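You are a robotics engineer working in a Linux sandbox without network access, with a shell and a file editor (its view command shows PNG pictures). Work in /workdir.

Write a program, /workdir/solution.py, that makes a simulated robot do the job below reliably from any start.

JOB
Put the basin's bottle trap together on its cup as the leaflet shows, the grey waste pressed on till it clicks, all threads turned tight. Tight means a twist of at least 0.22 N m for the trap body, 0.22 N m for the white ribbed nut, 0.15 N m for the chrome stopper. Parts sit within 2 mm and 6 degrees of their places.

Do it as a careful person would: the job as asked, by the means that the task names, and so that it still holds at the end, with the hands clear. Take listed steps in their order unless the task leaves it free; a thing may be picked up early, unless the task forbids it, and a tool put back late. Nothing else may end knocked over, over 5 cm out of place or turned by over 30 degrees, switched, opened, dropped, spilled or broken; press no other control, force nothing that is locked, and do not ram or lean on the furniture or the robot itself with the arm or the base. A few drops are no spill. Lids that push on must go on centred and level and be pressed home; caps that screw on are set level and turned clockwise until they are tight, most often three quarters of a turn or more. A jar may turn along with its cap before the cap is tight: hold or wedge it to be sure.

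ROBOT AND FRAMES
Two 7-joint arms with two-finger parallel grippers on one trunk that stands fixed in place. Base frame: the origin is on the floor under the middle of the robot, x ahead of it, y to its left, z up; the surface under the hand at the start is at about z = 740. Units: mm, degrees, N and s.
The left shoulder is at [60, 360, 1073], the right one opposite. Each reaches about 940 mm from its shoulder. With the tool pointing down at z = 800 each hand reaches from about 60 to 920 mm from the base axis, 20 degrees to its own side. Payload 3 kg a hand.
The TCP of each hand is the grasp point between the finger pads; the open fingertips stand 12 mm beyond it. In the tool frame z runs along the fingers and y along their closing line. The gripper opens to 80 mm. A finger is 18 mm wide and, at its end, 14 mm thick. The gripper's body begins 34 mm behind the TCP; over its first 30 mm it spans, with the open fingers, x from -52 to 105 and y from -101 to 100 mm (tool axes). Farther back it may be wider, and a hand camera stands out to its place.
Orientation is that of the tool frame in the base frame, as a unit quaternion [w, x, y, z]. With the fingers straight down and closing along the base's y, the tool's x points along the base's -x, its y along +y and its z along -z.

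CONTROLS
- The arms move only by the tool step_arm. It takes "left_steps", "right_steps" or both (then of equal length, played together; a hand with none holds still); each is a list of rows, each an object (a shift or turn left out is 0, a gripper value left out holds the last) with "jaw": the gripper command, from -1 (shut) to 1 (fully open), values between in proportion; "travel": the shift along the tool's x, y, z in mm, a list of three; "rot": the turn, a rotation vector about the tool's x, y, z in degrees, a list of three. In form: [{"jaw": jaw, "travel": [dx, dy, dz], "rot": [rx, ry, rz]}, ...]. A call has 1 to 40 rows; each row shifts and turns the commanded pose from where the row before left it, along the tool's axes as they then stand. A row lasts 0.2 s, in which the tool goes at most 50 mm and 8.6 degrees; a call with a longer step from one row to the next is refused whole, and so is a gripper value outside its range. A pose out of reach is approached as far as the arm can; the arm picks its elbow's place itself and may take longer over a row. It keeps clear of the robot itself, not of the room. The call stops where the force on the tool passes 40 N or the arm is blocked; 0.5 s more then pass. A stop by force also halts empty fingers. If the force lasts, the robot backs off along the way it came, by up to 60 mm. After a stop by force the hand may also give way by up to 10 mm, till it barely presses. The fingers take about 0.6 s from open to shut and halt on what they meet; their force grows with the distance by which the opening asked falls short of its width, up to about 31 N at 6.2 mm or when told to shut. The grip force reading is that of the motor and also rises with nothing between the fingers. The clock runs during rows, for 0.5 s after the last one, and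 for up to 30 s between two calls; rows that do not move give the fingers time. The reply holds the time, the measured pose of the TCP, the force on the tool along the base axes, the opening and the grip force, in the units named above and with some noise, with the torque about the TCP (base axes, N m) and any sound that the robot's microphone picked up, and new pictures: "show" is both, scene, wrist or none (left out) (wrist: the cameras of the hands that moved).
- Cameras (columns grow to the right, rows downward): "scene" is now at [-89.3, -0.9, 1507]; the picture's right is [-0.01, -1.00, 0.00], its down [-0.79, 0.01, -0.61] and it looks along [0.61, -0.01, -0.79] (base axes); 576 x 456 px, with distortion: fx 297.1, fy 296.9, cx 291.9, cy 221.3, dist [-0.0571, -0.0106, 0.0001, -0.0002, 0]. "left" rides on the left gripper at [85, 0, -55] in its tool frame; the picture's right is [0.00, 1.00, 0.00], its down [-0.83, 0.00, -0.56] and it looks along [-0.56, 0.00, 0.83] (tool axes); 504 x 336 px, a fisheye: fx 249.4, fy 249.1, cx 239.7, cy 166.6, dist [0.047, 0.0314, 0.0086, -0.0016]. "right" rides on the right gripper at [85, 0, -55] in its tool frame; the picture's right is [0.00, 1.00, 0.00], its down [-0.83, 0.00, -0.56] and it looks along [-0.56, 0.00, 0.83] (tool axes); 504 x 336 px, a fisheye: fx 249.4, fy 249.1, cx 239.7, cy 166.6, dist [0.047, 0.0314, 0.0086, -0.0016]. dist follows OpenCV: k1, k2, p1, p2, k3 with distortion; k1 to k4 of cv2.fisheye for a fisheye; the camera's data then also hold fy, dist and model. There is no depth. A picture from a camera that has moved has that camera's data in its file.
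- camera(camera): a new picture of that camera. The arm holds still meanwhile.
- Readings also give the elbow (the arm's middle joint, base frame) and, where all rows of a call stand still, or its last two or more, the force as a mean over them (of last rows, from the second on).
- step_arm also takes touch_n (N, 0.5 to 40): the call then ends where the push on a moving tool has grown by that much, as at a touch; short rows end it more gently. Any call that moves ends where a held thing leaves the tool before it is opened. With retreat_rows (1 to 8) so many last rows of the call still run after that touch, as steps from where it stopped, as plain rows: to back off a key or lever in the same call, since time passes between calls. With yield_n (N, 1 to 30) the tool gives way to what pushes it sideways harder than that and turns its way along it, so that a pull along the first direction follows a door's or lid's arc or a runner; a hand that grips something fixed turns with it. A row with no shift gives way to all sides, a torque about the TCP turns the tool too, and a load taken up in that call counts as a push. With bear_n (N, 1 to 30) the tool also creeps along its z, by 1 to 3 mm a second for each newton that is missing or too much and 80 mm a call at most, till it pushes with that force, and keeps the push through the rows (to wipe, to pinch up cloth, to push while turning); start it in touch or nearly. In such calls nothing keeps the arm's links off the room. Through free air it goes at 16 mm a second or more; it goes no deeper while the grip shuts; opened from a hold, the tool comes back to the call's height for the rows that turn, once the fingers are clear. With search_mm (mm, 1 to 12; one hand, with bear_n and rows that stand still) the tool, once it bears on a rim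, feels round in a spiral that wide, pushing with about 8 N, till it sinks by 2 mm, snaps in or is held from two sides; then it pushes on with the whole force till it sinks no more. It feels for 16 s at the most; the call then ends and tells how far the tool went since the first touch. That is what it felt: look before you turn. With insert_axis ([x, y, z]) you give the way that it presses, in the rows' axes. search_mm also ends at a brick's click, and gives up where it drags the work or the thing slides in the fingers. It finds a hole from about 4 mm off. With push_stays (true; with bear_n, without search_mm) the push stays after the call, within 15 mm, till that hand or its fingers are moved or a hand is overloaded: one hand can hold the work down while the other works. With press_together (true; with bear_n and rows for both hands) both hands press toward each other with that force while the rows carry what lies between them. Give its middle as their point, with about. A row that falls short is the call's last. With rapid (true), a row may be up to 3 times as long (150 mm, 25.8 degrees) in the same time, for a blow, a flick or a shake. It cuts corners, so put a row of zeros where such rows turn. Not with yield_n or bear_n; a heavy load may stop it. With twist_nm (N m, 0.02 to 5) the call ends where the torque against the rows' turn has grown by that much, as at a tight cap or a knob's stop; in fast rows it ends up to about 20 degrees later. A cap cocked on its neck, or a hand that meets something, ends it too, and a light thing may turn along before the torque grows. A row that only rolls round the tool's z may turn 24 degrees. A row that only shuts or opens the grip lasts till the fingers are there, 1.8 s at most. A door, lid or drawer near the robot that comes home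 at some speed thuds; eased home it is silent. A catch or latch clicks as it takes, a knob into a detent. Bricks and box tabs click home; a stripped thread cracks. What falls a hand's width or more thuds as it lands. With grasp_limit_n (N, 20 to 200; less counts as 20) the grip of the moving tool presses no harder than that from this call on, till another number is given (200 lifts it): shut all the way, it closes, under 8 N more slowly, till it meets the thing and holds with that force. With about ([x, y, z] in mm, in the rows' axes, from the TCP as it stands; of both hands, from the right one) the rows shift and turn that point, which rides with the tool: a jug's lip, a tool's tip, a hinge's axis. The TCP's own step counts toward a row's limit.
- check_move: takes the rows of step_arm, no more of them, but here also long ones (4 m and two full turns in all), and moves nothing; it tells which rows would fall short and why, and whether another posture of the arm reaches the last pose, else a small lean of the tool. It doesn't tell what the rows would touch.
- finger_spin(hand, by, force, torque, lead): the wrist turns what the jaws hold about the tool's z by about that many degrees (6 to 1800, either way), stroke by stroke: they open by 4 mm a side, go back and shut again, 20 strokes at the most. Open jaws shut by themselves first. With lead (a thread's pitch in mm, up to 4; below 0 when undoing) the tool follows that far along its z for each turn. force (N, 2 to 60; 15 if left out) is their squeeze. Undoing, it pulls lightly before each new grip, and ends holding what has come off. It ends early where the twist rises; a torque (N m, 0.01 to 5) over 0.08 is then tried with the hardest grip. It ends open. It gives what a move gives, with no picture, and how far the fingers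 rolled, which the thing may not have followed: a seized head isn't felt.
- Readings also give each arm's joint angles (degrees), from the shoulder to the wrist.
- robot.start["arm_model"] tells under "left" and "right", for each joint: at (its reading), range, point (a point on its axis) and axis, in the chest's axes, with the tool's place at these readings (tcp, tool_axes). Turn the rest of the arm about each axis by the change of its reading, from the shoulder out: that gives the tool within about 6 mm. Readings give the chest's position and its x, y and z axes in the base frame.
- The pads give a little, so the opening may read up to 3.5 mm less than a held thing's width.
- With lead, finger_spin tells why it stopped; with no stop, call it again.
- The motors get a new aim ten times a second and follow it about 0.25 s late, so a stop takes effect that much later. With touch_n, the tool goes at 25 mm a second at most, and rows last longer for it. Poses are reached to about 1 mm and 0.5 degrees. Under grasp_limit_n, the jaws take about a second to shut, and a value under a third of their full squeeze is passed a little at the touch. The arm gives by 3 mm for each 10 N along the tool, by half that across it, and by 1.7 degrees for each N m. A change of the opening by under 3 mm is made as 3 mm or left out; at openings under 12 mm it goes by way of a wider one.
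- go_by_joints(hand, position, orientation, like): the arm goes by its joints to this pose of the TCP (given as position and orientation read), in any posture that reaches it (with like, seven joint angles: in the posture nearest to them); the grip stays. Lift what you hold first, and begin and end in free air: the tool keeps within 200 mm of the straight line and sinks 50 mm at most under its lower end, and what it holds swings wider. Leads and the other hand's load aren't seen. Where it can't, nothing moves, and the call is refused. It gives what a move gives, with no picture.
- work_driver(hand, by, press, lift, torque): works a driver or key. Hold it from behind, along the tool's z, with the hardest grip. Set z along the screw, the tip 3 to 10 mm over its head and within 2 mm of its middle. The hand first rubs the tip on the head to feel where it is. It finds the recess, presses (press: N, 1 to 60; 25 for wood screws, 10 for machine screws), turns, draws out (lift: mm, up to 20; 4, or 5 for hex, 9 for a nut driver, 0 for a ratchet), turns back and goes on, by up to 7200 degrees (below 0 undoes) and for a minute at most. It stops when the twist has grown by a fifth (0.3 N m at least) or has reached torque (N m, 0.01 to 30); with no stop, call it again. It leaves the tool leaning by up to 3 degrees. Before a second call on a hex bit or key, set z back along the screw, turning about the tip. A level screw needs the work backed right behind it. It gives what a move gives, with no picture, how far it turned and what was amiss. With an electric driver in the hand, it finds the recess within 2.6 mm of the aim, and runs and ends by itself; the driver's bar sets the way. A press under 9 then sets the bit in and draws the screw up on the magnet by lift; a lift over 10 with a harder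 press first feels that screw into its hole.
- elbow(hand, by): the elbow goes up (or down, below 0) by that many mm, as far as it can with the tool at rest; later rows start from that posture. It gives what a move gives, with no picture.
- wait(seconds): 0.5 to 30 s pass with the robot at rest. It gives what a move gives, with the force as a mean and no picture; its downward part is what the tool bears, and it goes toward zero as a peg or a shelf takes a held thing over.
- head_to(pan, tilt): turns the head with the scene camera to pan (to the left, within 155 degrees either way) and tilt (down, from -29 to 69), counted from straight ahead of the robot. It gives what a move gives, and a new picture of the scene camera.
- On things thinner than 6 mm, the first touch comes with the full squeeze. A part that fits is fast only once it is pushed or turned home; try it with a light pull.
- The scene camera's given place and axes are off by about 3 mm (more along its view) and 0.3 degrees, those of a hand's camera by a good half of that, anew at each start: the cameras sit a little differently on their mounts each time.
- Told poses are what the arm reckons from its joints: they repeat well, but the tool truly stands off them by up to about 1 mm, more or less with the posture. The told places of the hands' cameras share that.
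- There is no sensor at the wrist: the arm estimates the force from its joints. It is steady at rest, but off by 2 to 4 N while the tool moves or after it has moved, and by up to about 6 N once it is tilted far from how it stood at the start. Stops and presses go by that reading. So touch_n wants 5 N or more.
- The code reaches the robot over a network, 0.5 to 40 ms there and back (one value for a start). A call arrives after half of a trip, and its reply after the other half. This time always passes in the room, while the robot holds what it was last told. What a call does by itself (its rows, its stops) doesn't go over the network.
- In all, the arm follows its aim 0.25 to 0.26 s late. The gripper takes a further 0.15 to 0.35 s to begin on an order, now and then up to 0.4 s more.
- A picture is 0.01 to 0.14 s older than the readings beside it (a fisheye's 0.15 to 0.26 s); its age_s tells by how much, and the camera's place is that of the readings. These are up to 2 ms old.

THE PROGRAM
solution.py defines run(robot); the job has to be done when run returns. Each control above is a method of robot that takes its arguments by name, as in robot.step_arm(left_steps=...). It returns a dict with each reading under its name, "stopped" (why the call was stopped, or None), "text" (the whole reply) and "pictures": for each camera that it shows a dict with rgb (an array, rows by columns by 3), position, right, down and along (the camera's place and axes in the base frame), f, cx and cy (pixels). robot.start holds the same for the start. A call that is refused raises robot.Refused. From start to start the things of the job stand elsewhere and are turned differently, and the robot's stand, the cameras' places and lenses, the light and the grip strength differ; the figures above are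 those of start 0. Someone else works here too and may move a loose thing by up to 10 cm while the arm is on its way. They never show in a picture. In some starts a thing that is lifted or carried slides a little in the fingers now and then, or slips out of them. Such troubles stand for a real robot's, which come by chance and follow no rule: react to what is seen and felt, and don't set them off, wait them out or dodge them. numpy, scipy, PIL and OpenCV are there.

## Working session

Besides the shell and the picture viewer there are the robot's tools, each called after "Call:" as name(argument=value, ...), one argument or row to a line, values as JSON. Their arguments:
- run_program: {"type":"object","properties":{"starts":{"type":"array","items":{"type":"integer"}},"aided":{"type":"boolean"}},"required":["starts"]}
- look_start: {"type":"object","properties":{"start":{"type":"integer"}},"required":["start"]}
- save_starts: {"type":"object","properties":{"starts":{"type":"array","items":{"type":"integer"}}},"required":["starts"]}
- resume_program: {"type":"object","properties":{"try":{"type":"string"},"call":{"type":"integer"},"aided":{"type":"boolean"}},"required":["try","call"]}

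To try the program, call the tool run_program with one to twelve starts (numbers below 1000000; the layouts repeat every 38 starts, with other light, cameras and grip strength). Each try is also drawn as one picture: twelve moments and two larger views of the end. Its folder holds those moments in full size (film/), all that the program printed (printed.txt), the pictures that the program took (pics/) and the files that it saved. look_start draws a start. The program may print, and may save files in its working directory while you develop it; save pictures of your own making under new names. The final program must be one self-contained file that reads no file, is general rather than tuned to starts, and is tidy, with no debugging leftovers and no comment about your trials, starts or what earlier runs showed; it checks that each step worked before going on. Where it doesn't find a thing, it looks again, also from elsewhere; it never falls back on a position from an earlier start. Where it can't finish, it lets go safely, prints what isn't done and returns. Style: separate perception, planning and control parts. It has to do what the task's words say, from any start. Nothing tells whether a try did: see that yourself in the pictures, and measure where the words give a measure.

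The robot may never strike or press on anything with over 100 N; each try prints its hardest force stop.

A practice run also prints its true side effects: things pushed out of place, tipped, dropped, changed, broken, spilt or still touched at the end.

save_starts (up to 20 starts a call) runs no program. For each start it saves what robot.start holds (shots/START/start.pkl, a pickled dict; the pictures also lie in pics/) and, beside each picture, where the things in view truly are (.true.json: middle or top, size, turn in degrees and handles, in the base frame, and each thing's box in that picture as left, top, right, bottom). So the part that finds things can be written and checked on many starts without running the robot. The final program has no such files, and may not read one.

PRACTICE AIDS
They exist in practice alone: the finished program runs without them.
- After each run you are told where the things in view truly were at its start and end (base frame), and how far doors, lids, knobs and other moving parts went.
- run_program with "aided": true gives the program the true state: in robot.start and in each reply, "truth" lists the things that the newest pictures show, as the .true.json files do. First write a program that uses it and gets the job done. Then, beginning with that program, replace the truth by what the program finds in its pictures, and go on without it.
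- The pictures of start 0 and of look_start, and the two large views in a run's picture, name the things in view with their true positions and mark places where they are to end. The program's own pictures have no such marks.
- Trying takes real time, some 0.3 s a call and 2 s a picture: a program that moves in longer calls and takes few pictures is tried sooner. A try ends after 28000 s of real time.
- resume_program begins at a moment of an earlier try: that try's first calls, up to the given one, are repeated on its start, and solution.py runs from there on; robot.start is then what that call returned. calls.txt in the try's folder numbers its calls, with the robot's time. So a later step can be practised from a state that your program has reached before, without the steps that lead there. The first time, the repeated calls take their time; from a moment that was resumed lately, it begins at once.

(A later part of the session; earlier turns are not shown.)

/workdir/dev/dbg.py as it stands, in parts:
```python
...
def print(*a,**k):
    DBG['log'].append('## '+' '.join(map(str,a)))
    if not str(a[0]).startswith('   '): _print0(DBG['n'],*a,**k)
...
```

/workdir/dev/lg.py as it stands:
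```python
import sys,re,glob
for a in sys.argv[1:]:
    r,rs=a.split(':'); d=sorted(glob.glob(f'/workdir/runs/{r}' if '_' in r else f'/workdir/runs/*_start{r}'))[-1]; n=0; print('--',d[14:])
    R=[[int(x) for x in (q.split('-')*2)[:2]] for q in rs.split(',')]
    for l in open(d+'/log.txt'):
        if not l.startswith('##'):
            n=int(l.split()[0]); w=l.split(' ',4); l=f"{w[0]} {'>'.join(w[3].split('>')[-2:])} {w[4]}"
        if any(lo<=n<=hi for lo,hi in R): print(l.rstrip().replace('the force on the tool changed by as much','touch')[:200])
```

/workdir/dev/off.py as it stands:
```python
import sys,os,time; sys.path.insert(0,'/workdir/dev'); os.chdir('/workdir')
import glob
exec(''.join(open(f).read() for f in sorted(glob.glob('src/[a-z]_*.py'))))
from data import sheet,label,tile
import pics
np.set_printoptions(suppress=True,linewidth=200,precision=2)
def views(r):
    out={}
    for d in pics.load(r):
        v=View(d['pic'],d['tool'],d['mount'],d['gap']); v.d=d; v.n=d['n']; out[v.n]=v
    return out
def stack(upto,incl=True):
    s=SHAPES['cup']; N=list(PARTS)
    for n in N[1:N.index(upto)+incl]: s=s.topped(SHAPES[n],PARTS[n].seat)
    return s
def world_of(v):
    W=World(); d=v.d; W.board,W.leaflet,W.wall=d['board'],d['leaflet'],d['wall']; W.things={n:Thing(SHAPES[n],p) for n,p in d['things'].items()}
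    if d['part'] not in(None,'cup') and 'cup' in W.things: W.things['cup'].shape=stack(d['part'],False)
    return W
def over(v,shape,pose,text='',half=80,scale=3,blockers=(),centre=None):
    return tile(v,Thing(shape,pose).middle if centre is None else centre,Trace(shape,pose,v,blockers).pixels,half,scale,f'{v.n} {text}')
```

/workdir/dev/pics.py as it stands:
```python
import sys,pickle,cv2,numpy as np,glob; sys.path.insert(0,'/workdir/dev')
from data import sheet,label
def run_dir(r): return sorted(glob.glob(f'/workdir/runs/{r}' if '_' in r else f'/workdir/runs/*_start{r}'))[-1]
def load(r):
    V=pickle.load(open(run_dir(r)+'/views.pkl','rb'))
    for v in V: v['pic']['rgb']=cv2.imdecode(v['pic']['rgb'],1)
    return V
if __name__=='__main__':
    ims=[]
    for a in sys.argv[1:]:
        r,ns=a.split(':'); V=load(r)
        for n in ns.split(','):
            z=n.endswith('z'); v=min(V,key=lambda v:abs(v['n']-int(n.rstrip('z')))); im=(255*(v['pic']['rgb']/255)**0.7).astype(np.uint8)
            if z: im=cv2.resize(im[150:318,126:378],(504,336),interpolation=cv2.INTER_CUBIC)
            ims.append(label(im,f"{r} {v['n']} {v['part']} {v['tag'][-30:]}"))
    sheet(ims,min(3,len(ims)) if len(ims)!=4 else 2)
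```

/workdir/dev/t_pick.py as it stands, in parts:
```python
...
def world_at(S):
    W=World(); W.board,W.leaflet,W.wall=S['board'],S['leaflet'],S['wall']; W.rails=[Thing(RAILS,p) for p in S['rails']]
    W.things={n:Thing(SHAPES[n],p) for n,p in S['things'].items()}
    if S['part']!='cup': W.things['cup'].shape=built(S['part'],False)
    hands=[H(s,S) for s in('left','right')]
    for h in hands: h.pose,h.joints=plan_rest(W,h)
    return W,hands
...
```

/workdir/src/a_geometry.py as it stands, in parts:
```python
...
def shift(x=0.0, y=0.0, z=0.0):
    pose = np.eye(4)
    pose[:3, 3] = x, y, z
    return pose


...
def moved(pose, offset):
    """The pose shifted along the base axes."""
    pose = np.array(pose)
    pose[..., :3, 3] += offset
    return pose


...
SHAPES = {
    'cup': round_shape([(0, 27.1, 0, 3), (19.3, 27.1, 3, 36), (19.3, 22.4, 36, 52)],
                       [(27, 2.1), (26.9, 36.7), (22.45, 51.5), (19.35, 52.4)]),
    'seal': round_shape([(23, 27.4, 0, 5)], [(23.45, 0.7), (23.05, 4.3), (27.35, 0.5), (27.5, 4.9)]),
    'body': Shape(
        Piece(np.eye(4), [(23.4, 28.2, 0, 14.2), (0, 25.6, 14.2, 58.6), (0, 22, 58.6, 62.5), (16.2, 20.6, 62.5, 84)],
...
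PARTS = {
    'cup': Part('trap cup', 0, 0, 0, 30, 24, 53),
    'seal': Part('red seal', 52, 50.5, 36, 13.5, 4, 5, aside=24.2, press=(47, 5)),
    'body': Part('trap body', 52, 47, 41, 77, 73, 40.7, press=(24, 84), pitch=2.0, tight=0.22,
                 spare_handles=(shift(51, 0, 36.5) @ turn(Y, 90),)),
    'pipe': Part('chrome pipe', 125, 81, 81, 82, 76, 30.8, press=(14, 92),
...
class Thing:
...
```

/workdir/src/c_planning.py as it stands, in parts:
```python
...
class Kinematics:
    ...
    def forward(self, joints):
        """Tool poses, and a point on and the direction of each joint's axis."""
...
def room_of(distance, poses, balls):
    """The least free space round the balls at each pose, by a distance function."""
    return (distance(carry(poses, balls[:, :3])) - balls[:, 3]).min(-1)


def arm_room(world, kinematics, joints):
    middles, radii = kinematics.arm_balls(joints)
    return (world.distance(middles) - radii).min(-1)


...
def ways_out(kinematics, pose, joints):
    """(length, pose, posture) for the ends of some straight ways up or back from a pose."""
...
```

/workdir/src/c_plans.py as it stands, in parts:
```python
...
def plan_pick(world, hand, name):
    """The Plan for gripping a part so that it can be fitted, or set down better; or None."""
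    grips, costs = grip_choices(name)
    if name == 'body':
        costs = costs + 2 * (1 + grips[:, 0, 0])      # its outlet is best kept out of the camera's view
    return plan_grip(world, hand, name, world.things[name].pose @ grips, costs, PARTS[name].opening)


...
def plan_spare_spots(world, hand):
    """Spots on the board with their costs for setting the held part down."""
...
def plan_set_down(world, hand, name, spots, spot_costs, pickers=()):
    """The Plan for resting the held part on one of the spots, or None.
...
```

Call:
run_program(
  starts=[2,3,6,10,16,17,20,22,23,26,32,35],
  aided=true,
)

```text
start 2: the program ran to its end; ended at 1288 s after 715 calls; force stops 0; side effects: none; picture: runs/050_start2/film.png
truly, at the start (base frame, mm): trap cup middle [675.0, 121.0, 776.0], turned 145.0 degrees; red seal middle [575.0, 238.0, 760.0], turned -82.0 degrees; chrome pipe middle [537.0, 17.0, 796.0], turned 50.0 degrees; blue washer middle [578.0, -99.0, 754.0], turned -128.0 degrees; black gasket middle [768.0, -150.0, 761.0], turned -82.0 degrees; chrome strainer middle [766.0, 195.0, 756.0], turned -151.0 degrees; trap body middle [794.0, 311.0, 771.0], turned 41.0 degrees; white ribbed nut middle [526.0, 392.0, 761.0], turned -169.0 degrees; grey waste middle [792.0, -62.0, 775.0], turned -78.0 degrees; chrome stopper middle [499.0, 137.0, 752.0], turned 3.0 degrees; trap parts board middle [664.0, 99.0, 749.0], turned -82.0 degrees
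truly, at the end (base frame, mm): trap cup middle [654.0, 52.0, 776.0], turned 56.0 degrees; red seal middle [654.0, 52.0, 788.0], turned 145.0 degrees; chrome pipe middle [654.0, 53.0, 877.0], turned -179.0 degrees; black gasket middle [654.0, 53.0, 937.0], turned 89.0 degrees; chrome strainer middle [655.0, 52.0, 938.0], turned -102.0 degrees; trap body middle [668.0, 46.0, 833.0], turned -26.0 degrees; white ribbed nut middle [654.0, 52.0, 877.0], turned -24.0 degrees; grey waste middle [654.0, 52.0, 930.0], turned -27.0 degrees; chrome stopper middle [654.0, 52.0, 956.0], turned -31.0 degrees
713 The trap is put together.
calls 715 pictures 133 cpu 114

start 3: the program ran to its end; ended at 273 s after 126 calls; force stops 0; side effects: trap body on the floor; picture: runs/050_start3/film.png
truly, at the start (base frame, mm): trap cup middle [477.0, 63.0, 776.0], turned 126.0 degrees; red seal middle [483.0, 271.0, 760.0], turned -87.0 degrees; chrome pipe middle [590.0, 284.0, 796.0], turned -17.0 degrees; blue washer middle [650.0, -215.0, 750.0], turned -25.0 degrees; black gasket middle [646.0, -131.0, 761.0], turned -87.0 degrees; chrome strainer middle [672.0, 207.0, 756.0], turned -124.0 degrees; trap body middle [672.0, 373.0, 775.0], turned 105.0 degrees; white ribbed nut middle [450.0, 153.0, 761.0], turned -61.0 degrees; grey waste middle [679.0, 92.0, 775.0], turned -130.0 degrees; chrome stopper middle [472.0, 402.0, 762.0], turned -126.0 degrees; trap parts board middle [562.0, 125.0, 749.0], turned -87.0 degrees; trap leaflet middle [858.0, 91.0, 873.0], turned -85.0 degrees
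truly, at the end (base frame, mm): trap cup middle [479.0, -2.0, 776.0], turned 123.0 degrees; red seal middle [480.0, -2.0, 788.0], turned -58.0 degrees; chrome pipe middle [590.0, 284.0, 796.0], turned -17.0 degrees; blue washer middle [650.0, -215.0, 750.0], turned -25.0 degrees; black gasket middle [647.0, -131.0, 761.0], turned -87.0 degrees; chrome strainer middle [672.0, 207.0, 756.0], turned -124.0 degrees; trap body middle [-317.0, 298.0, 25.0], turned -122.0 degrees; white ribbed nut middle [450.0, 153.0, 761.0], turned -61.0 degrees; grey waste middle [679.0, 92.0, 775.0], turned -130.0 degrees; chrome stopper middle [472.0, 402.0, 762.0], turned -126.0 degrees
113 While fitting the trap body: there is no free way for the left hand.
115 While fitting the trap body: there is no free way for the left hand.
117 While fitting the trap body: there is no free way for the left hand.
119 While fitting the trap body: there is no free way for the left hand.
121 Stopped, because there is no free way for the left hand. Not fitted: trap body, chrome pipe, blue washer, white ribbed nut, grey waste, black gasket, chrome strainer, chrome stopper.
calls 126 pictures 30 cpu 49

start 6: the program ran to its end; ended at 639 s after 334 calls; force stops 0; side effects: none; picture: runs/050_start6/film.png
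truly, at the start (base frame, mm): trap cup middle [641.0, 31.0, 776.0], turned 13.0 degrees; red seal middle [640.0, 172.0, 760.0], turned -89.0 degrees; chrome pipe middle [819.0, 146.0, 796.0], turned 53.0 degrees; blue washer middle [875.0, -272.0, 750.0], turned -170.0 degrees; black gasket middle [790.0, -234.0, 761.0], turned -89.0 degrees; chrome strainer middle [785.0, 328.0, 756.0], turned -97.0 degrees; trap body middle [866.0, 58.0, 768.0], turned -160.0 degrees; white ribbed nut middle [640.0, 337.0, 761.0], turned 68.0 degrees; grey waste middle [587.0, -200.0, 775.0], turned -28.0 degrees; chrome stopper middle [668.0, -183.0, 762.0], turned 48.0 degrees; trap parts board middle [713.0, 24.0, 749.0], turned -89.0 degrees; trap leaflet middle [1035.0, 184.0, 873.0], turned -88.0 degrees
truly, at the end (base frame, mm): trap cup middle [628.0, 6.0, 776.0], turned 107.0 degrees; red seal middle [627.0, 6.0, 788.0], turned -50.0 degrees; chrome pipe middle [628.0, 5.0, 877.0], turned -13.0 degrees; blue washer middle [876.0, -271.0, 750.0], turned -169.0 degrees; black gasket middle [790.0, -234.0, 761.0], turned -89.0 degrees; chrome strainer middle [785.0, 328.0, 756.0], turned -97.0 degrees; trap body middle [636.0, -7.0, 833.0], turned -57.0 degrees; white ribbed nut middle [641.0, 337.0, 761.0], turned 68.0 degrees; grey waste middle [587.0, -200.0, 775.0], turned -28.0 degrees; chrome stopper middle [668.0, -183.0, 762.0], turned 48.0 degrees
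30 While fitting the trap cup: the trap cup no longer lies as it did.
324 While fitting the blue washer: there is no room to set the blue washer down.
325 While fitting the blue washer: there is no room to set the blue washer down.
326 While fitting the blue washer: there is no room to set the blue washer down.
327 While fitting the blue washer: there is no room to set the blue washer down.
328 Stopped, because there is no room to set the blue washer down. Not fitted: blue washer, white ribbed nut, grey waste, black gasket, chrome strainer, chrome stopper.
calls 334 pictures 70 cpu 73

start 10: the program ran to its end; ended at 1321 s after 735 calls; force stops 0; side effects: none; picture: runs/050_start10/film.png
truly, at the start (base frame, mm): trap cup middle [531.0, 26.0, 776.0], turned -33.0 degrees; red seal middle [498.0, 194.0, 760.0], turned -80.0 degrees; chrome pipe middle [762.0, -155.0, 796.0], turned 46.0 degrees; blue washer middle [454.0, -113.0, 744.0], turned -37.0 degrees; black gasket middle [705.0, -187.0, 761.0], turned -80.0 degrees; chrome strainer middle [411.0, 236.0, 752.0], turned -85.0 degrees; trap body middle [408.0, 378.0, 767.0], turned -147.0 degrees; white ribbed nut middle [654.0, 173.0, 761.0], turned 72.0 degrees; grey waste middle [678.0, -53.0, 775.0], turned 150.0 degrees; chrome stopper middle [431.0, 94.0, 752.0], turned 67.0 degrees; trap parts board middle [593.0, 58.0, 749.0], turned -80.0 degrees
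truly, at the end (base frame, mm): trap cup middle [528.0, 30.0, 776.0], turned 145.0 degrees; red seal middle [528.0, 31.0, 788.0], turned 115.0 degrees; chrome pipe middle [529.0, 30.0, 877.0], turned 93.0 degrees; black gasket middle [528.0, 31.0, 937.0], turned 76.0 degrees; chrome strainer middle [529.0, 31.0, 938.0], turned -95.0 degrees; trap body middle [542.0, 37.0, 833.0], turned 27.0 degrees; white ribbed nut middle [528.0, 30.0, 877.0], turned -159.0 degrees; grey waste middle [528.0, 30.0, 930.0], turned -61.0 degrees; chrome stopper middle [528.0, 30.0, 956.0], turned -6.0 degrees
732 The trap is put together.
calls 735 pictures 132 cpu 111

start 16: the program ran to its end; ended at 1652 s after 871 calls; force stops 0; side effects: none; picture: runs/050_start16/film.png
truly, at the start (base frame, mm): trap cup middle [667.0, 2.0, 776.0], turned 153.0 degrees; red seal middle [593.0, 211.0, 760.0], turned -80.0 degrees; chrome pipe middle [872.0, 9.0, 786.0], turned 47.0 degrees; blue washer middle [573.0, 80.0, 754.0], turned -71.0 degrees; black gasket middle [802.0, -168.0, 761.0], turned -80.0 degrees; chrome strainer middle [616.0, 435.0, 746.0], turned 12.0 degrees; trap body middle [830.0, 163.0, 772.0], turned 10.0 degrees; white ribbed nut middle [698.0, 305.0, 761.0], turned -178.0 degrees; grey waste middle [550.0, -46.0, 770.0], turned -76.0 degrees; chrome stopper middle [856.0, -250.0, 752.0], turned 32.0 degrees; trap parts board middle [688.0, 76.0, 749.0], turned -80.0 degrees
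truly, at the end (base frame, mm): trap cup middle [679.0, -8.0, 776.0], turned 74.0 degrees; red seal middle [678.0, -9.0, 788.0], turned 141.0 degrees; chrome pipe middle [679.0, -9.0, 877.0], turned -35.0 degrees; black gasket middle [678.0, -8.0, 937.0], turned 66.0 degrees; chrome strainer middle [679.0, -8.0, 938.0], turned 92.0 degrees; trap body middle [692.0, -16.0, 833.0], turned -30.0 degrees; white ribbed nut middle [679.0, -8.0, 877.0], turned 84.0 degrees; grey waste middle [679.0, -8.0, 930.0], turned -62.0 degrees; chrome stopper middle [679.0, -8.0, 956.0], turned 16.0 degrees
truly, parts that move: entrance handle turns from 0 (shut) to 35 (open) degrees: -0 at the start, -0 to -0 on the way, -0 at the end
155 While fitting the trap body: the left hand was stopped: stopped in row 5 (left hand): the held thing left the tool; the commanded pose is now the measured one.
297 While fitting the chrome pipe: the left hand was stopped: stopped in row 6 (left hand): the held thing left the tool; the commanded pose is now the measured one.
869 The trap is put together.
calls 871 pictures 169 cpu 161

start 17: the program ran to its end; ended at 1323 s after 724 calls; force stops 0; side effects: none; picture: runs/050_start17/film.png
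truly, at the start (base frame, mm): trap cup middle [534.0, -106.0, 776.0], turned 65.0 degrees; red seal middle [534.0, 40.0, 760.0], turned -87.0 degrees; chrome pipe middle [609.0, -247.0, 796.0], turned -121.0 degrees; blue washer middle [764.0, -172.0, 751.0], turned 71.0 degrees; black gasket middle [693.0, -363.0, 761.0], turned -87.0 degrees; chrome strainer middle [617.0, 21.0, 756.0], turned -17.0 degrees; trap body middle [642.0, 131.0, 775.0], turned 112.0 degrees; white ribbed nut middle [592.0, 228.0, 760.0], turned -139.0 degrees; grey waste middle [681.0, -288.0, 775.0], turned 112.0 degrees; chrome stopper middle [457.0, -238.0, 752.0], turned -31.0 degrees; trap parts board middle [611.0, -107.0, 749.0], turned -87.0 degrees
truly, at the end (base frame, mm): trap cup middle [542.0, -134.0, 776.0], turned -28.0 degrees; red seal middle [541.0, -135.0, 788.0], turned 100.0 degrees; chrome pipe middle [542.0, -134.0, 877.0], turned 3.0 degrees; black gasket middle [542.0, -134.0, 937.0], turned 30.0 degrees; chrome strainer middle [542.0, -134.0, 938.0], turned 91.0 degrees; trap body middle [551.0, -146.0, 833.0], turned -54.0 degrees; white ribbed nut middle [542.0, -134.0, 877.0], turned -29.0 degrees; grey waste middle [542.0, -134.0, 930.0], turned 148.0 degrees; chrome stopper middle [542.0, -134.0, 956.0], turned 71.0 degrees
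722 The trap is put together.
calls 724 pictures 137 cpu 117

start 20: the program ran to its end; ended at 1556 s after 837 calls; force stops 0; side effects: none; picture: runs/050_start20/film.png
truly, at the start (base frame, mm): trap cup middle [533.0, 176.0, 776.0], turned -92.0 degrees; red seal middle [512.0, 268.0, 760.0], turned -75.0 degrees; chrome pipe middle [633.0, 35.0, 796.0], turned -72.0 degrees; blue washer middle [722.0, -36.0, 754.0], turned -166.0 degrees; black gasket middle [752.0, -92.0, 761.0], turned -75.0 degrees; chrome strainer middle [662.0, 244.0, 756.0], turned 34.0 degrees; trap body middle [659.0, 369.0, 775.0], turned -9.0 degrees; white ribbed nut middle [411.0, 342.0, 759.0], turned 150.0 degrees; grey waste middle [610.0, -173.0, 775.0], turned 110.0 degrees; chrome stopper middle [760.0, 194.0, 755.0], turned 90.0 degrees; trap parts board middle [618.0, 141.0, 749.0], turned -75.0 degrees
truly, at the end (base frame, mm): trap cup middle [548.0, 115.0, 776.0], turned -170.0 degrees; red seal middle [548.0, 115.0, 788.0], turned -128.0 degrees; chrome pipe middle [548.0, 115.0, 877.0], turned 142.0 degrees; black gasket middle [548.0, 115.0, 937.0], turned -11.0 degrees; chrome strainer middle [548.0, 115.0, 938.0], turned 82.0 degrees; trap body middle [561.0, 108.0, 833.0], turned -27.0 degrees; white ribbed nut middle [548.0, 115.0, 877.0], turned 4.0 degrees; grey waste middle [548.0, 115.0, 930.0], turned 135.0 degrees; chrome stopper middle [548.0, 115.0, 956.0], turned -73.0 degrees
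352 While fitting the white ribbed nut: the white ribbed nut is not between the fingers.
659 While fitting the chrome stopper: the chrome stopper no longer lies as it did.
679 While fitting the chrome stopper: the fingers shut to 25 mm on the chrome stopper.
835 The trap is put together.
calls 837 pictures 158 cpu 124

start 22: the program ran to its end; ended at 1540 s after 864 calls; force stops 1, the hardest at 40 N; side effects: none; picture: runs/050_start22/film.png
truly, at the start (base frame, mm): trap cup middle [478.0, 25.0, 776.0], turned 106.0 degrees; red seal middle [486.0, 130.0, 760.0], turned -85.0 degrees; chrome pipe middle [406.0, -29.0, 786.0], turned 29.0 degrees; blue washer middle [737.0, -215.0, 751.0], turned -140.0 degrees; black gasket middle [661.0, -267.0, 761.0], turned -85.0 degrees; chrome strainer middle [444.0, 326.0, 747.0], turned 81.0 degrees; trap body middle [692.0, 207.0, 770.0], turned 162.0 degrees; white ribbed nut middle [586.0, 177.0, 761.0], turned 174.0 degrees; grey waste middle [786.0, -106.0, 761.0], turned 36.0 degrees; chrome stopper middle [633.0, -169.0, 762.0], turned 6.0 degrees; trap parts board middle [569.0, -14.0, 749.0], turned -85.0 degrees
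truly, at the end (base frame, mm): trap cup middle [629.0, 13.0, 776.0], turned 90.0 degrees; red seal middle [629.0, 13.0, 788.0], turned -42.0 degrees; chrome pipe middle [629.0, 13.0, 877.0], turned -128.0 degrees; black gasket middle [629.0, 13.0, 937.0], turned 150.0 degrees; chrome strainer middle [629.0, 13.0, 938.0], turned 91.0 degrees; trap body middle [640.0, 24.0, 833.0], turned 46.0 degrees; white ribbed nut middle [629.0, 13.0, 877.0], turned -136.0 degrees; grey waste middle [629.0, 13.0, 930.0], turned 57.0 degrees; chrome stopper middle [629.0, 13.0, 956.0], turned -56.0 degrees
718 While fitting the chrome stopper: the fingers shut to 0 mm on the chrome stopper.
862 The trap is put together.
calls 864 pictures 153 cpu 131

start 23: the program ran to its end; ended at 1241 s after 648 calls; force stops 0; side effects: trap waste on the floor; picture: runs/050_start23/film.png
truly, at the start (base frame, mm): trap cup middle [545.0, -149.0, 776.0], turned -144.0 degrees; red seal middle [533.0, 41.0, 760.0], turned -103.0 degrees; chrome pipe middle [693.0, -63.0, 796.0], turned 80.0 degrees; blue washer middle [393.0, -256.0, 754.0], turned 132.0 degrees; black gasket middle [581.0, -390.0, 761.0], turned -103.0 degrees; chrome strainer middle [623.0, -2.0, 756.0], turned 33.0 degrees; trap body middle [458.0, -88.0, 775.0], turned 3.0 degrees; white ribbed nut middle [501.0, 141.0, 761.0], turned 179.0 degrees; grey waste middle [753.0, -278.0, 761.0], turned 58.0 degrees; chrome stopper middle [445.0, -175.0, 762.0], turned -149.0 degrees; trap parts board middle [569.0, -121.0, 749.0], turned -103.0 degrees
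truly, at the end (base frame, mm): trap cup middle [569.0, -184.0, 776.0], turned 33.0 degrees; chrome pipe middle [569.0, -185.0, 877.0], turned 177.0 degrees; black gasket middle [581.0, -390.0, 761.0], turned -103.0 degrees; chrome strainer middle [623.0, -3.0, 756.0], turned 33.0 degrees; trap body middle [557.0, -194.0, 833.0], turned -140.0 degrees; white ribbed nut middle [569.0, -184.0, 877.0], turned 90.0 degrees; grey waste middle [25.0, -213.0, 72.0], turned 18.0 degrees; chrome stopper middle [445.0, -175.0, 762.0], turned -149.0 degrees
truly, parts that move: entrance handle turns from 0 (shut) to 35 (open) degrees: -0 at the start, -0 to -0 on the way, -0 at the end
506 While fitting the grey waste: the right hand was stopped: stopped in row 3 (right hand): the held thing left the tool; the commanded pose is now the measured one.
567 While fitting the grey waste: the grey waste is nowhere to be seen.
608 While fitting the grey waste: the grey waste is nowhere to be seen.
647 While fitting the grey waste: the grey waste is nowhere to be seen.
647 Stopped, because the grey waste could not be fitted. Not fitted: grey waste, black gasket, chrome strainer, chrome stopper.
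calls 648 pictures 150 cpu 159

start 26: the program ran to its end; ended at 983 s after 517 calls; force stops 0; side effects: none; picture: runs/050_start26/film.png
truly, at the start (base frame, mm): trap cup middle [460.0, 0.0, 776.0], turned 30.0 degrees; red seal middle [484.0, 212.0, 760.0], turned -87.0 degrees; chrome pipe middle [590.0, 222.0, 796.0], turned -102.0 degrees; blue washer middle [712.0, -42.0, 753.0], turned -35.0 degrees; black gasket middle [645.0, -190.0, 761.0], turned -87.0 degrees; chrome strainer middle [410.0, 293.0, 756.0], turned 161.0 degrees; trap body middle [728.0, 180.0, 767.0], turned 69.0 degrees; white ribbed nut middle [412.0, 383.0, 758.0], turned -116.0 degrees; grey waste middle [486.0, -339.0, 761.0], turned -37.0 degrees; chrome stopper middle [701.0, 303.0, 752.0], turned 65.0 degrees; trap parts board middle [561.0, 66.0, 749.0], turned -87.0 degrees; trap leaflet middle [942.0, 143.0, 873.0], turned -89.0 degrees
truly, at the end (base frame, mm): trap cup middle [482.0, -6.0, 776.0], turned -153.0 degrees; chrome pipe middle [482.0, -6.0, 877.0], turned 11.0 degrees; blue washer middle [482.0, -6.0, 879.0], turned -109.0 degrees; black gasket middle [645.0, -190.0, 761.0], turned -87.0 degrees; chrome strainer middle [410.0, 293.0, 756.0], turned 161.0 degrees; trap body middle [471.0, -17.0, 833.0], turned -136.0 degrees; white ribbed nut middle [482.0, -6.0, 877.0], turned -141.0 degrees; grey waste middle [486.0, -339.0, 761.0], turned -37.0 degrees; chrome stopper middle [701.0, 303.0, 752.0], turned 65.0 degrees
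350 While fitting the white ribbed nut: the white ribbed nut no longer lies as it did.
497 While fitting the grey waste: there is no free way for the right hand.
503 While fitting the grey waste: there is no free way for the right hand.
509 While fitting the grey waste: there is no free way for the right hand.
515 While fitting the grey waste: there is no free way for the right hand.
515 Stopped, because the grey waste could not be fitted. Not fitted: grey waste, black gasket, chrome strainer, chrome stopper.
calls 517 pictures 100 cpu 96

start 32: the program ran to its end; ended at 1339 s after 731 calls; force stops 0; side effects: none; picture: runs/050_start32/film.png
truly, at the start (base frame, mm): trap cup middle [495.0, -69.0, 776.0], turned 108.0 degrees; red seal middle [473.0, 142.0, 760.0], turned -85.0 degrees; chrome pipe middle [510.0, -407.0, 755.0], turned 104.0 degrees; blue washer middle [722.0, -248.0, 754.0], turned 14.0 degrees; black gasket middle [649.0, -254.0, 761.0], turned -85.0 degrees; chrome strainer middle [654.0, 40.0, 756.0], turned 14.0 degrees; trap body middle [566.0, 212.0, 775.0], turned 18.0 degrees; white ribbed nut middle [422.0, 334.0, 757.0], turned -144.0 degrees; grey waste middle [416.0, -248.0, 770.0], turned 27.0 degrees; chrome stopper middle [493.0, -186.0, 762.0], turned -154.0 degrees; trap parts board middle [556.0, -1.0, 749.0], turned -85.0 degrees; trap leaflet middle [918.0, 123.0, 873.0], turned -75.0 degrees
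truly, at the end (base frame, mm): trap cup middle [474.0, -9.0, 776.0], turned 33.0 degrees; red seal middle [473.0, -10.0, 788.0], turned -96.0 degrees; chrome pipe middle [474.0, -9.0, 877.0], turned -122.0 degrees; black gasket middle [473.0, -9.0, 937.0], turned 74.0 degrees; chrome strainer middle [474.0, -9.0, 938.0], turned 91.0 degrees; trap body middle [484.0, -21.0, 833.0], turned -49.0 degrees; white ribbed nut middle [474.0, -9.0, 877.0], turned -33.0 degrees; grey waste middle [474.0, -9.0, 930.0], turned -153.0 degrees; chrome stopper middle [474.0, -9.0, 956.0], turned 46.0 degrees
592 While fitting the chrome stopper: the chrome stopper no longer lies as it did.
729 The trap is put together.
calls 731 pictures 140 cpu 115

start 35: the program ran to its end; ended at 1612 s after 880 calls; force stops 0; side effects: none; picture: runs/050_start35/film.png
truly, at the start (base frame, mm): trap cup middle [604.0, -28.0, 776.0], turned -98.0 degrees; red seal middle [613.0, 44.0, 760.0], turned -101.0 degrees; chrome pipe middle [814.0, -333.0, 756.0], turned 85.0 degrees; blue washer middle [775.0, -274.0, 751.0], turned -139.0 degrees; black gasket middle [673.0, -385.0, 761.0], turned -101.0 degrees; chrome strainer middle [594.0, 163.0, 756.0], turned -113.0 degrees; trap body middle [738.0, -174.0, 775.0], turned -4.0 degrees; white ribbed nut middle [629.0, 243.0, 757.0], turned 51.0 degrees; grey waste middle [481.0, -317.0, 775.0], turned 8.0 degrees; chrome stopper middle [552.0, -255.0, 762.0], turned -42.0 degrees; trap parts board middle [653.0, -117.0, 749.0], turned -101.0 degrees
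truly, at the end (base frame, mm): trap cup middle [583.0, -77.0, 776.0], turned 171.0 degrees; red seal middle [583.0, -77.0, 788.0], turned -176.0 degrees; chrome pipe middle [583.0, -77.0, 877.0], turned -105.0 degrees; black gasket middle [582.0, -76.0, 937.0], turned 107.0 degrees; chrome strainer middle [583.0, -77.0, 938.0], turned 125.0 degrees; trap body middle [580.0, -62.0, 833.0], turned 101.0 degrees; white ribbed nut middle [583.0, -77.0, 877.0], turned -89.0 degrees; grey waste middle [583.0, -76.0, 930.0], turned -10.0 degrees; chrome stopper middle [583.0, -76.0, 956.0], turned -150.0 degrees
312 While fitting the chrome pipe: the chrome pipe cannot be gripped straight.
878 The trap is put together.
calls 880 pictures 164 cpu 146
```

```bash
cd /workdir; cp -r src dev/src_050; python dev/lg.py 3:104-126 | cut -c1-210; python dev/lg.py 23:496-508 | cut -c1-210; grep -c REFUSED runs/050*/log.txt | tr '\n' ' '; grep -h REFUSED runs/050*/log.txt | cut -c1-220 | sort | uniq -c | sort -rn | head -5
```

```text
-- 050_start3
104 pick>look l [660.2 414.8 828.4] F[-1.4 -1.3 1.3] Tz0.01 g56.8/0 q112/83 |body [672, 373] z[741, 809] t93 y105 |cup [479, -2] z[750, 802] t0 y123
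105 pick>move l [659.3 411.4 810.0] F[0.2 0.2 2.1] Tz0.18 g56.8/0 q112/83
106 pick>feel l [657.6 406.3 775.4] F[-0.1 -2.0 2.0] Tz0.12 g56.8/0 q112/82
107 grip>set_gap l [657.5 406.3 775.5] F[0.3 -2.0 1.9] Tz0.11 g41.0/32 q112/82
108 pick>look l [657.2 405.8 830.7] F[-0.4 -0.4 -4.5] Tz0.13 g41.0/32 q113/84 |body [671, 372] z[796, 864] t93 y107 |cup [479, -2] z[750, 802] t0 y123
## find_load d[1.9 0.1 1.8] at[52.8 36.6  6.5] lean 88.7 fit 0.51
##    refused
109 travel>swing l [618.5 446.2 942.5] F[-0.4 0.1 -2.1] Tz0.08 g41.0/32 q120/56
110 travel>swing l [554.5 481.7 1035.3] F[0.5 -2.2 -1.2] Tz0.13 g41.0/32 q127/29
111 travel>swing l [471.3 506.5 1105.6] F[0.2 -1.4 -1.4] Tz0.0 g41.0/32 q135/4
112 travel>swing l [379.8 519.1 1150.1] F[-0.1 0.3 -0.3] Tz0.09 g41.0/32 q141/-18
113 swing>take_posture l [380.0 520.6 1149.4] F[-0.9 1.7 -1.3] Tz0.12 g41.0/33 q142/-26
## While fitting the trap body: there is no free way for the left hand.
114 rise>move l [380.2 520.0 1149.9] F[-0.2 0.5 -1.3] Tz0.07 g41.0/32 q142/-26
##    refused
115 travel>swing l [380.2 520.0 1149.9] F[-0.4 0.5 -1.4] Tz0.07 g41.0/32 q142/-26
## While fitting the trap body: there is no free way for the left hand.
116 rise>move l [380.2 520.0 1149.9] F[-0.3 0.4 -1.5] Tz0.07 g41.0/32 q142/-26
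##    refused
117 travel>swing l [380.2 520.0 1149.9] F[-0.3 0.7 -1.4] Tz0.06 g41.0/32 q142/-26
## While fitting the trap body: there is no free way for the left hand.
118 rise>move l [380.2 520.0 1149.9] F[-0.3 0.6 -1.5] Tz0.06 g41.0/32 q142/-26
##    refused
119 travel>swing l [380.2 520.0 1149.9] F[-0.4 0.6 -1.3] Tz0.07 g41.0/32 q142/-26
## While fitting the trap body: there is no free way for the left hand.
120 rise>move l [380.2 520.0 1149.9] F[-0.5 0.7 -1.4] Tz0.07 g41.0/31 q142/-26
##    refused
121 travel>swing l [380.2 520.0 1149.9] F[-0.2 0.7 -1.3] Tz0.06 g41.0/32 q142/-26
## Stopped, because there is no free way for the left hand. Not fitted: trap body, chrome pipe, blue washer, white ribbed nut, grey waste, black gasket, chrome strainer, chrome stopper.
122 press>feel l [380.3 519.8 764.8] F[-1.4 0.4 -0.2] Tz0.14 g40.9/32 q161/-29 STOP touch
123 let_go>set_gap l [380.3 519.8 764.8] F[-1.6 0.7 0.0] Tz0.14 g56.9/0 q161/-29 HEARD thud, thud
124 swing>take_posture l [437.5 543.1 944.4] F[0.3 0.1 -0.3] Tz0.13 g56.9/0 q151/-28 HEARD thud
125 swing>take_posture l [380.1 520.3 1150.1] F[-0.6 -0.4 -1.4] Tz-0.01 g56.9/0 q142/-26
126 park>set_gap l [380.2 520.1 1150.1] F[-0.6 -0.2 -1.5] Tz-0.06 g79.9/0 q142/-26
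-- 050_start23
496 look_at>look r [476.5 -95.5 875.0] F[-0.1 1.3 -1.0] Tz0.01 g70.2/0 q142/-84 |waste [476, -69] z[728, 813] t139 y-107 |cup [569, -184] z[750, 802] t0 y33
## study_part 0.49 at[476.2 -68.1 771.7] tilt 138
497 swing>take_posture r [462.7 -79.9 866.7] F[-0.4 0.5 -2.4] Tz0.17 g70.2/0 q143/-72
498 swing>take_posture r [443.8 -64.8 857.9] F[-0.3 0.6 -1.3] Tz0.17 g70.2/0 q143/-58
499 swing>move r [443.8 -64.8 817.8] F[-0.5 0.4 -1.2] Tz0.16 g70.2/0 q140/-48
500 pick>look r [443.8 -64.9 817.5] F[-0.5 0.4 -1.4] Tz0.13 g70.2/0 q140/-48 |waste [476, -69] z[728, 813] t139 y-107 |cup [569, -184] z[750, 802] t0 y33
501 pick>move r [455.2 -66.6 801.2] F[-0.1 -0.2 -1.7] Tz0.0 g70.2/0 q137/-45
502 pick>feel r [474.2 -68.4 772.1] F[-0.1 0.2 -1.3] Tz0.08 g70.2/0 q132/-41
503 grip>set_gap r [474.1 -68.4 772.1] F[-0.2 0.1 -1.4] Tz0.07 g54.6/40 q132/-41
504 pick>look r [473.4 -68.7 826.8] F[-0.9 1.8 -2.0] Tz-0.07 g54.6/40 q137/-53 |waste [476, -69] z[783, 868] t139 y-107 |cup [569, -184] z[750, 802] t0 y33
## find_load d[ 0.2 -0.  -0. ] at[26.2 -0.  -5. ] lean 105.0 fit 0.59
505 swing>move r [472.9 -69.7 956.3] F[0.6 1.2 -2.1] Tz-0.02 g54.6/40 q145/-86
506 travel>swing r [477.4 -102.3 959.4] F[-0.4 0.7 -1.4] Tz0.29 g0.0/31 q146/-94 STOP the held thing left the tool; the comman HEARD thud, thud, thud
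## While fitting the grey waste: the right hand was stopped: stopped in row 3 (right hand): the held thing left the tool; the commanded pose is now the measured one.
507 let_go>set_gap r [477.4 -102.3 959.4] F[-0.5 0.7 -1.4] Tz0.28 g70.4/0 q146/-94
508 free_hand>feel r [449.6 -94.6 1006.7] F[0.3 0.1 -0.5] Tz0.01 g70.4/0 q149/-101
## BEGIN waste cpu 87
runs/050_start10/log.txt:0 runs/050_start16/log.txt:0 runs/050_start17/log.txt:0 runs/050_start2/log.txt:0 runs/050_start20/log.txt:0 runs/050_start22/log.txt:0 runs/050_start23/log.txt:0 runs/050_start26/log.txt:0 runs/050_start3/log.txt:0 runs/050_start32/log.txt:0 runs/050_start35/log.txt:0 runs/050_start6/log.txt:0 
```

```bash
cd /workdir && for a in "35 pipe" "22 waste" "26 waste" "20 stopper" "22 stopper" "6 washer"; do set -- $a; echo "-- $a"; awk -v p=$2 '/^## BEGIN/{on=($3==p)} on' runs/050_start$1/log.txt | grep -E "study_part|find_load|pick>grip|set_down>press|While|refused|set_down>let_go" | head -24 | sed -E 's/ [0-9]+s [a-z]+ / /; s/fetch>//; s/ Tz[-0-9.]+//; s/ +/ /g' | cut -c1-130; done
```

```text
-- 35 pipe
## study_part 0.44 at[ 813.7 -332.5 755.8] tilt 90
239 pick>grip>set_gap r [814.7 -332.5 762.4] F[0.2 0.1 1.5] g30.6/34 q67/8
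## find_load d[ 0.1 0. -0. ] at[-46.1 0. 6.2] lean 90.0 fit 0.55
246 set_down>press>feel r [743.9 -149.2 772.6] F[-0.5 0.5 2.3] g30.6/34 q83/19 STOP the force on the tool changed by as much
247 set_down>let_go>set_gap r [743.9 -149.2 772.6] F[-0.3 0.6 2.3] g46.7/0 q83/19
## study_part 0.45 at[ 744. -139.9 765.8] tilt 90
258 pick>grip>set_gap r [773.5 -139.8 772.1] F[-0.8 -0.9 0.8] g30.4/34 q71/18
## find_load d[-0.1 -0. -0. ] at[-16. -0. 5.9] lean 90.0 fit 0.48
262 set_down>press>feel r [777.6 -129.1 772.3] F[0.3 -0.7 1.8] g30.4/34 q68/18 STOP the force on the tool changed by as much
263 set_down>let_go>set_gap r [777.6 -129.1 772.3] F[0.2 -0.5 1.8] g47.4/0 q68/18
## study_part 0.45 at[ 748.3 -130.7 765.8] tilt 90
274 pick>grip>set_gap r [777.8 -129.8 771.9] F[-0.9 0.5 1.1] g30.8/34 q66/21
## find_load d[-0.2 0. -0. ] at[-16.2 0. 5.8] lean 90.0 fit 0.36
278 set_down>press>feel r [777.4 -128.9 772.2] F[0.6 1.3 2.2] g30.6/35 q69/18 STOP the force on the tool changed by as much
279 set_down>let_go>set_gap r [777.4 -128.9 772.2] F[0.5 1.3 2.4] g46.7/0 q69/18
## study_part 0.45 at[ 747.6 -123.6 765.8] tilt 90
290 pick>grip>set_gap r [777.7 -122.0 772.1] F[1.5 1.2 2.5] g30.4/34 q66/20
## find_load d[ 1.1 -0.3 -1.8] at[-14.9 -0.3 4.2] lean 91.4 fit 0.33
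294 set_down>press>feel r [778.8 -129.0 772.4] F[0.1 0.3 3.2] g30.4/34 q66/18 STOP the force on the tool changed by as much
295 set_down>let_go>set_gap r [778.8 -129.0 772.4] F[0.2 0.4 2.6] g46.5/0 q66/18
## study_part 0.45 at[ 748.3 -127.2 765.7] tilt 90
306 pick>grip>set_gap r [778.3 -126.7 772.5] F[0.4 1.3 1.7] g30.8/34 q70/14
## find_load d[-0. -0. -0.] at[-15.7 -0. 6.3] lean 90.0 fit 0.36
310 set_down>press>feel r [778.4 -129.6 772.4] F[0.4 1.4 2.3] g30.8/34 q68/17 STOP the force on the tool changed by as much
-- 22 waste
## study_part 0.39 at[ 786.1 -106. 761.6] tilt 138
483 pick>grip>set_gap r [787.2 -105.7 762.2] F[0.3 0.6 0.4] g54.3/37 q67/12
## find_load d[ 0.6 0. -0. ] at[ 17.1 0. -19.1] lean 142.5 fit 0.43
494 set_down>press>feel r [517.3 -127.0 772.1] F[-0.7 1.0 -1.3] g54.3/37 q130/-155 STOP the force on the tool changed by as much
495 set_down>let_go>set_gap r [517.3 -127.0 772.1] F[-0.9 1.1 -1.2] g70.5/0 q130/-155
## study_part 0.44 at[ 518.9 -127. 771.4] tilt 138
507 pick>grip>set_gap r [516.5 -126.7 771.7] F[0.2 0.6 -0.9] g54.3/37 q130/-37
## find_load d[-0.2 -0. -0. ] at[26. -0. -5.] lean 105.0 fit 0.45
519 set_down>press>feel r [477.8 -130.3 778.9] F[0.6 2.4 -1.1] g54.3/37 q118/-163 STOP the force on the tool changed by as much
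520 set_down>let_go>set_gap r [477.8 -130.3 778.9] F[0.4 2.6 -1.1] g70.2/0 q118/-163
## study_part 0.46 at[ 479.3 -130.4 776.7] tilt 73
533 pick>grip>set_gap r [475.7 -130.7 779.4] F[-0.5 -1.0 -0.3] g54.5/37 q140/-13
## find_load d[-1.8 0. -0. ] at[11.1 0. 25.8] lean 30.0 fit 0.22
550 set_down>press>feel r [479.3 -135.0 778.4] F[-0.7 -1.8 -2.0] g54.3/37 q138/-139 STOP the force on the tool changed by as much
551 set_down>let_go>set_gap r [479.3 -135.0 778.4] F[-0.4 -1.2 -2.4] g70.5/0 q138/-139
## study_part 0.50 at[ 479.4 -132.6 775. ] tilt 0
562 pick>grip>set_gap r [479.5 -133.2 779.4] F[-0.9 1.2 0.3] g54.5/37 q140/-72
## find_load d[ 0.3 -0. -0. ] at[-0.1 -0. 29.3] lean 0.0 fit 0.52
## find_load d[ 0. -0. -0.] at[-0.1 -0. 29.3] lean 0.0 fit 0.53
-- 26 waste
## study_part 0.36 at[ 486.1 -340. 761.4] tilt 138
## refused
## While fitting the grey waste: there is no free way for the right hand.
## study_part 0.35 at[ 485.9 -340. 761.4] tilt 138
## refused
## While fitting the grey waste: there is no free way for the right hand.
## study_part 0.37 at[ 485.8 -340.2 761.4] tilt 138
## refused
## While fitting the grey waste: there is no free way for the right hand.
## study_part 0.37 at[ 486.2 -340.2 761.5] tilt 138
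## refused
## While fitting the grey waste: there is no free way for the right hand.
-- 20 stopper
## study_part 0.30 at[758.3 194.6 755.2] tilt 59
579 pick>grip>set_gap l [762.7 195.6 763.1] F[-0.3 -1.6 0.7] g35.1/33 q81/29
## find_load d[-2. 0.2 1.6] at[12.9 0.2 15.3] lean 63.0 fit 0.49
588 set_down>press>feel l [755.6 54.3 773.5] F[-1.4 -1.8 3.7] g35.1/33 q59/-156 STOP the force on the tool changed by as much
589 set_down>let_go>set_gap l [755.5 54.3 773.4] F[-1.4 -2.0 3.5] g51.4/0 q59/-156
## study_part 0.28 at[759.6 50. 765. ] tilt 59
605 pick>grip>set_gap r [752.6 49.5 772.0] F[-1.9 0.5 0.4] g35.1/34 q76/-133
## find_load d[-3.6 0.2 4.4] at[ 5.3 0.2 24.3] lean 33.2 fit 0.55
609 set_down>press>feel r [757.3 35.8 772.6] F[-0.5 0.2 -0.3] g35.1/34 q73/-129 STOP the force on the tool changed by as much
610 set_down>let_go>set_gap r [757.3 35.8 772.6] F[-0.3 0.3 -0.4] g51.4/0 q73/-129
## study_part 0.25 at[763.6 35.3 765. ] tilt 59
621 pick>grip>set_gap r [756.4 35.1 772.2] F[0.1 1.4 -0.3] g35.1/33 q76/-126
## find_load d[-4.2 0.1 4.3] at[ 4.5 0.1 24.5] lean 33.3 fit 0.60
625 set_down>press>feel r [757.3 34.6 772.5] F[-0.7 0.2 -0.2] g35.1/33 q73/-127 STOP the force on the tool changed by as much
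626 set_down>let_go>set_gap r [757.3 34.6 772.5] F[-0.1 0.1 -0.5] g51.1/0 q73/-127
## study_part 0.25 at[757.6 34.8 765.2] tilt 59
642 pick>grip>set_gap l [761.6 33.5 773.0] F[-1.1 -0.8 3.3] g33.7/33 q60/-187
## find_load d[-10. -0.2 3.6] at[-25. -0.2 17.3] lean 61.9 fit 0.32
650 set_down>press>feel l [748.3 34.1 773.4] F[-1.5 -1.0 2.8] g33.7/33 q60/22 STOP the force on the tool changed by as much
651 set_down>let_go>set_gap l [748.2 34.1 773.4] F[-1.5 -1.1 2.9] g50.7/0 q60/22
## study_part 0.31 at[756.8 30. 765.2] tilt 59
## While fitting the chrome stopper: the chrome stopper no longer lies as it did.
## study_part 0.23 at[753. 34.4 762. ] tilt 0
679 pick>grip>set_gap l [753.7 32.2 779.3] F[0.1 0.2 8.0] g25.2/33 q63/-177
-- 22 stopper
## study_part 0.62 at[ 633.4 -168.3 762. ] tilt 0
718 pick>grip>set_gap r [633.7 -168.2 771.6] F[-1.0 1.3 -0.9] g0.0/26 q113/-99
## While fitting the chrome stopper: the fingers shut to 0 mm on the chrome stopper.
## study_part 0.07 at[ 657.2 -206.2 765.3] tilt 59
## study_part 0.65 at[ 554.6 -129.1 762. ] tilt 0
746 pick>grip>set_gap l [554.2 -129.2 772.3] F[1.6 1.6 0.7] g35.1/37 q90/-30
## find_load d[0.2 0. 0. ] at[ 0.1 0. 22.4] lean 0.0 fit 0.67
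## find_load d[-0.2 0. 0. ] at[-0.2 0. 22.4] lean 0.0 fit 0.64
-- 6 washer
## study_part 0.73 at[ 874.9 -271.9 750.6] tilt 18
323 pick>grip>set_gap r [872.1 -288.8 762.1] F[0.5 0.9 1.8] g6.0/22 q55/-163
## find_load d[ 0.9 0.1 -2.2] at[ -2.5 -17.4 12.8] lean 25.3 fit 0.69
## While fitting the blue washer: there is no room to set the blue washer down.
## While fitting the blue washer: there is no room to set the blue washer down.
## While fitting the blue washer: there is no room to set the blue washer down.
## While fitting the blue washer: there is no room to set the blue washer down.
```

```bash
cd /workdir && export OMP_NUM_THREADS=1 OPENBLAS_NUM_THREADS=1 && python - <<'E'
__name__='x'; exec(open('/workdir/dev/t_pick.py').read())
def why(W,h,goal,gj):
    K,balls=h.kinematics,h.balls(); print('goal',goal[:3,3],'z',goal[:3,2],'q',gj.round(),'room',room_of(W.distance,goal,balls))
    for L,p,j in ways_out(K,goal,gj):
        sw=np.linspace(h.joints,j,40); path=K.forward(sw)[0]; lowest=room_of(lambda p:p[...,2],path,balls)
        print(round(L),p[:3,3].round(),j.round(),'way %.0f'%room_of(W.distance,K.forward(np.linspace(gj,j,8))[0],balls).min(),'swing %.0f'%room_of(W.distance,path,balls).min(),'wall %.0f'%room_of(W.wall_distance,path,balls).min(),'head %.0f'%room_of(W.headroom,path,balls).min(),'arm %.0f'%arm_room(W,K,sw).min())
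A=pickle.load(open('runs/050_start26/states.pkl','rb')); W,hands=world_at(A[max(A)]); h=hands[1]; p=plan_pick(W,h,'waste'); h.gap=70; print(p.cost,plan_pick(W,hands[0],'waste')); why(W,h,p.tool@shift(z=-55),p.joints)
A=pickle.load(open('runs/050_start3/states.pkl','rb')); W,hands=world_at(A[max(A)]); h=hands[0]; v=views('050_start3')[108]; W.things.pop('body'); h.load=Thing(SHAPES['body'],v.d['load']); h.gap=41; h.gripped=PARTS['body']
p=plan_set_down(W,h,'body',*plan_spare_spots(W,h),hands); print(p.cost); why(W,h,moved(p.tool,55*Z),p.joints)
E
python dev/lg.py 20:600-613 | cut -c1-190; python dev/pics.py 20:596z,602z,606z,618z
```

```text
55.77605388042851 Plan(cost=np.float64(72.4189274050717), tool=array([[   0.03,    1.  ,   -0.  ,  485.82],
       [   0.94,   -0.02,   -0.33, -340.84],
       [  -0.33,    0.01,   -0.94,  761.78],
       [   0.  ,    0.  ,    0.  ,    1.  ]]), joints=array([ 54.36,  58.9 ,   3.63,  70.27,  13.48,  35.41, -45.65]))
goal [ 484.96 -359.1   814.11] z [ 0.01  0.31 -0.95] q [  -4.   13.    3.  148.   44.   25. -131.] room 4.544255502752549
0 [ 485. -359.  814.] [  -4.   13.    3.  148.   44.   25. -131.] way 5 swing 5 wall 5 head -42 arm 24
40 [ 485. -359.  854.] [  -3.    6.    1.  149.   38.   30. -124.] way 5 swing 5 wall 5 head -2 arm 16
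80 [ 485. -359.  894.] [  -3.   -1.   -0.  150.   32.   36. -119.] way 5 swing 5 wall 5 head 38 arm 6
130 [ 485. -359.  944.] [  -4.   -8.   -1.  149.   27.   43. -114.] way 5 swing 5 wall 5 head 88 arm -4
190 [ 485. -359. 1004.] [  -4.  -15.   -1.  146.   23.   52. -109.] way 5 swing 5 wall 5 head 148 arm -13
260 [ 485. -359. 1074.] [  -5.  -21.   -2.  141.   20.   63. -105.] way 5 swing 5 wall 5 head 218 arm -20
180 [ 385. -359.  964.] [  -6.  -30.   -1.  165.   24.   48. -112.] way 5 swing 10 wall 10 head 108 arm -2
63.31831371285284
goal [ 507.48 -194.89  836.66] z [ 0.05 -0.   -1.  ] q [ 52.  44.  -0.  88.  -3.  45. -36.] room 54.0
0 [ 507. -195.  837.] [ 52.  44.  -0.  88.  -3.  45. -36.] way 54 swing 54 wall 185 head -38 arm 188
40 [ 507. -195.  877.] [ 52.  41.  -0.  88.  -3.  49. -37.] way 54 swing 94 wall 185 head 2 arm 227
80 [ 507. -195.  917.] [ 52.  37.  -0.  88.  -3.  53. -37.] way 54 swing 128 wall 185 head 42 arm 227
130 [ 507. -195.  967.] [ 52.  34.  -0.  86.  -3.  58. -37.] way 54 swing 167 wall 185 head 92 arm 227
190 [ 507. -195. 1027.] [ 52.  31.  -0.  82.  -2.  65. -37.] way 54 swing 185 wall 185 head 152 arm 227
260 [ 507. -195. 1097.] [ 52.  29.  -0.  74.  -2.  75. -38.] way 54 swing 185 wall 185 head 222 arm 226
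180 [ 407. -195.  987.] [ 59.  22.  -0. 101.  -3.  55. -30.] way 54 swing 178 wall 191 head 112 arm 245
-- 050_start20
600 swing>take_posture r [725.9 45.7 899.8] F[-0.2 0.5 -0.4] Tz0.15 g51.1/0 q90/-135
601 swing>move r [727.0 45.5 819.8] F[-0.5 0.6 0.2] Tz0.07 g51.1/0 q87/-131
602 pick>look r [727.0 45.4 820.0] F[-0.5 0.3 0.2] Tz0.07 g51.1/0 q87/-131 |stopper [759, 51] z[737, 793] t56 y-108 |cup [542, 112] z[750, 802] t0 y90
603 pick>move r [736.4 46.8 802.6] F[-1.4 0.4 -0.9] Tz0.21 g51.1/0 q83/-132
604 pick>feel r [752.6 49.5 772.1] F[-1.7 0.4 0.3] Tz0.14 g51.1/0 q76/-133
605 grip>set_gap r [752.6 49.5 772.0] F[-1.9 0.5 0.4] Tz0.14 g35.1/34 q76/-133
606 pick>look r [753.2 49.6 827.1] F[-1.7 -0.3 -1.2] Tz0.06 g35.1/33 q79/-134 |stopper [760, 51] z[792, 848] t56 y-109 |cup [542, 112] z[750, 802] t0 y90
## find_load d[-3.6  0.2  4.4] at[ 5.3  0.2 24.3] lean 33.2 fit 0.55
607 travel>swing r [755.7 35.2 833.5] F[-0.8 1.8 -0.4] Tz-0.01 g35.1/33 q78/-131
608 rise>move r [756.3 35.4 798.3] F[0.2 0.3 -0.4] Tz0.36 g35.1/32 q76/-130
609 press>feel r [757.3 35.8 772.6] F[-0.5 0.2 -0.3] Tz0.16 g35.1/34 q73/-129 STOP touch
610 let_go>set_gap r [757.3 35.8 772.6] F[-0.3 0.3 -0.4] Tz0.17 g51.4/0 q73/-129
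611 fetch>set_down r [733.5 35.8 821.8] F[0.2 0.2 -0.4] Tz0.14 g51.4/0 q84/-127
612 swing>take_posture r [734.5 36.0 848.7] F[0.3 0.8 -1.4] Tz0.02 g51.4/0 q75/-140
613 look_at>look r [734.6 35.6 849.2] F[0.0 1.3 -1.5] Tz0.04 g51.4/0 q75/-140 |stopper [763, 36] z[737, 793] t56 y-117 |cup [542, 112] z[750, 802] t0 y90
```

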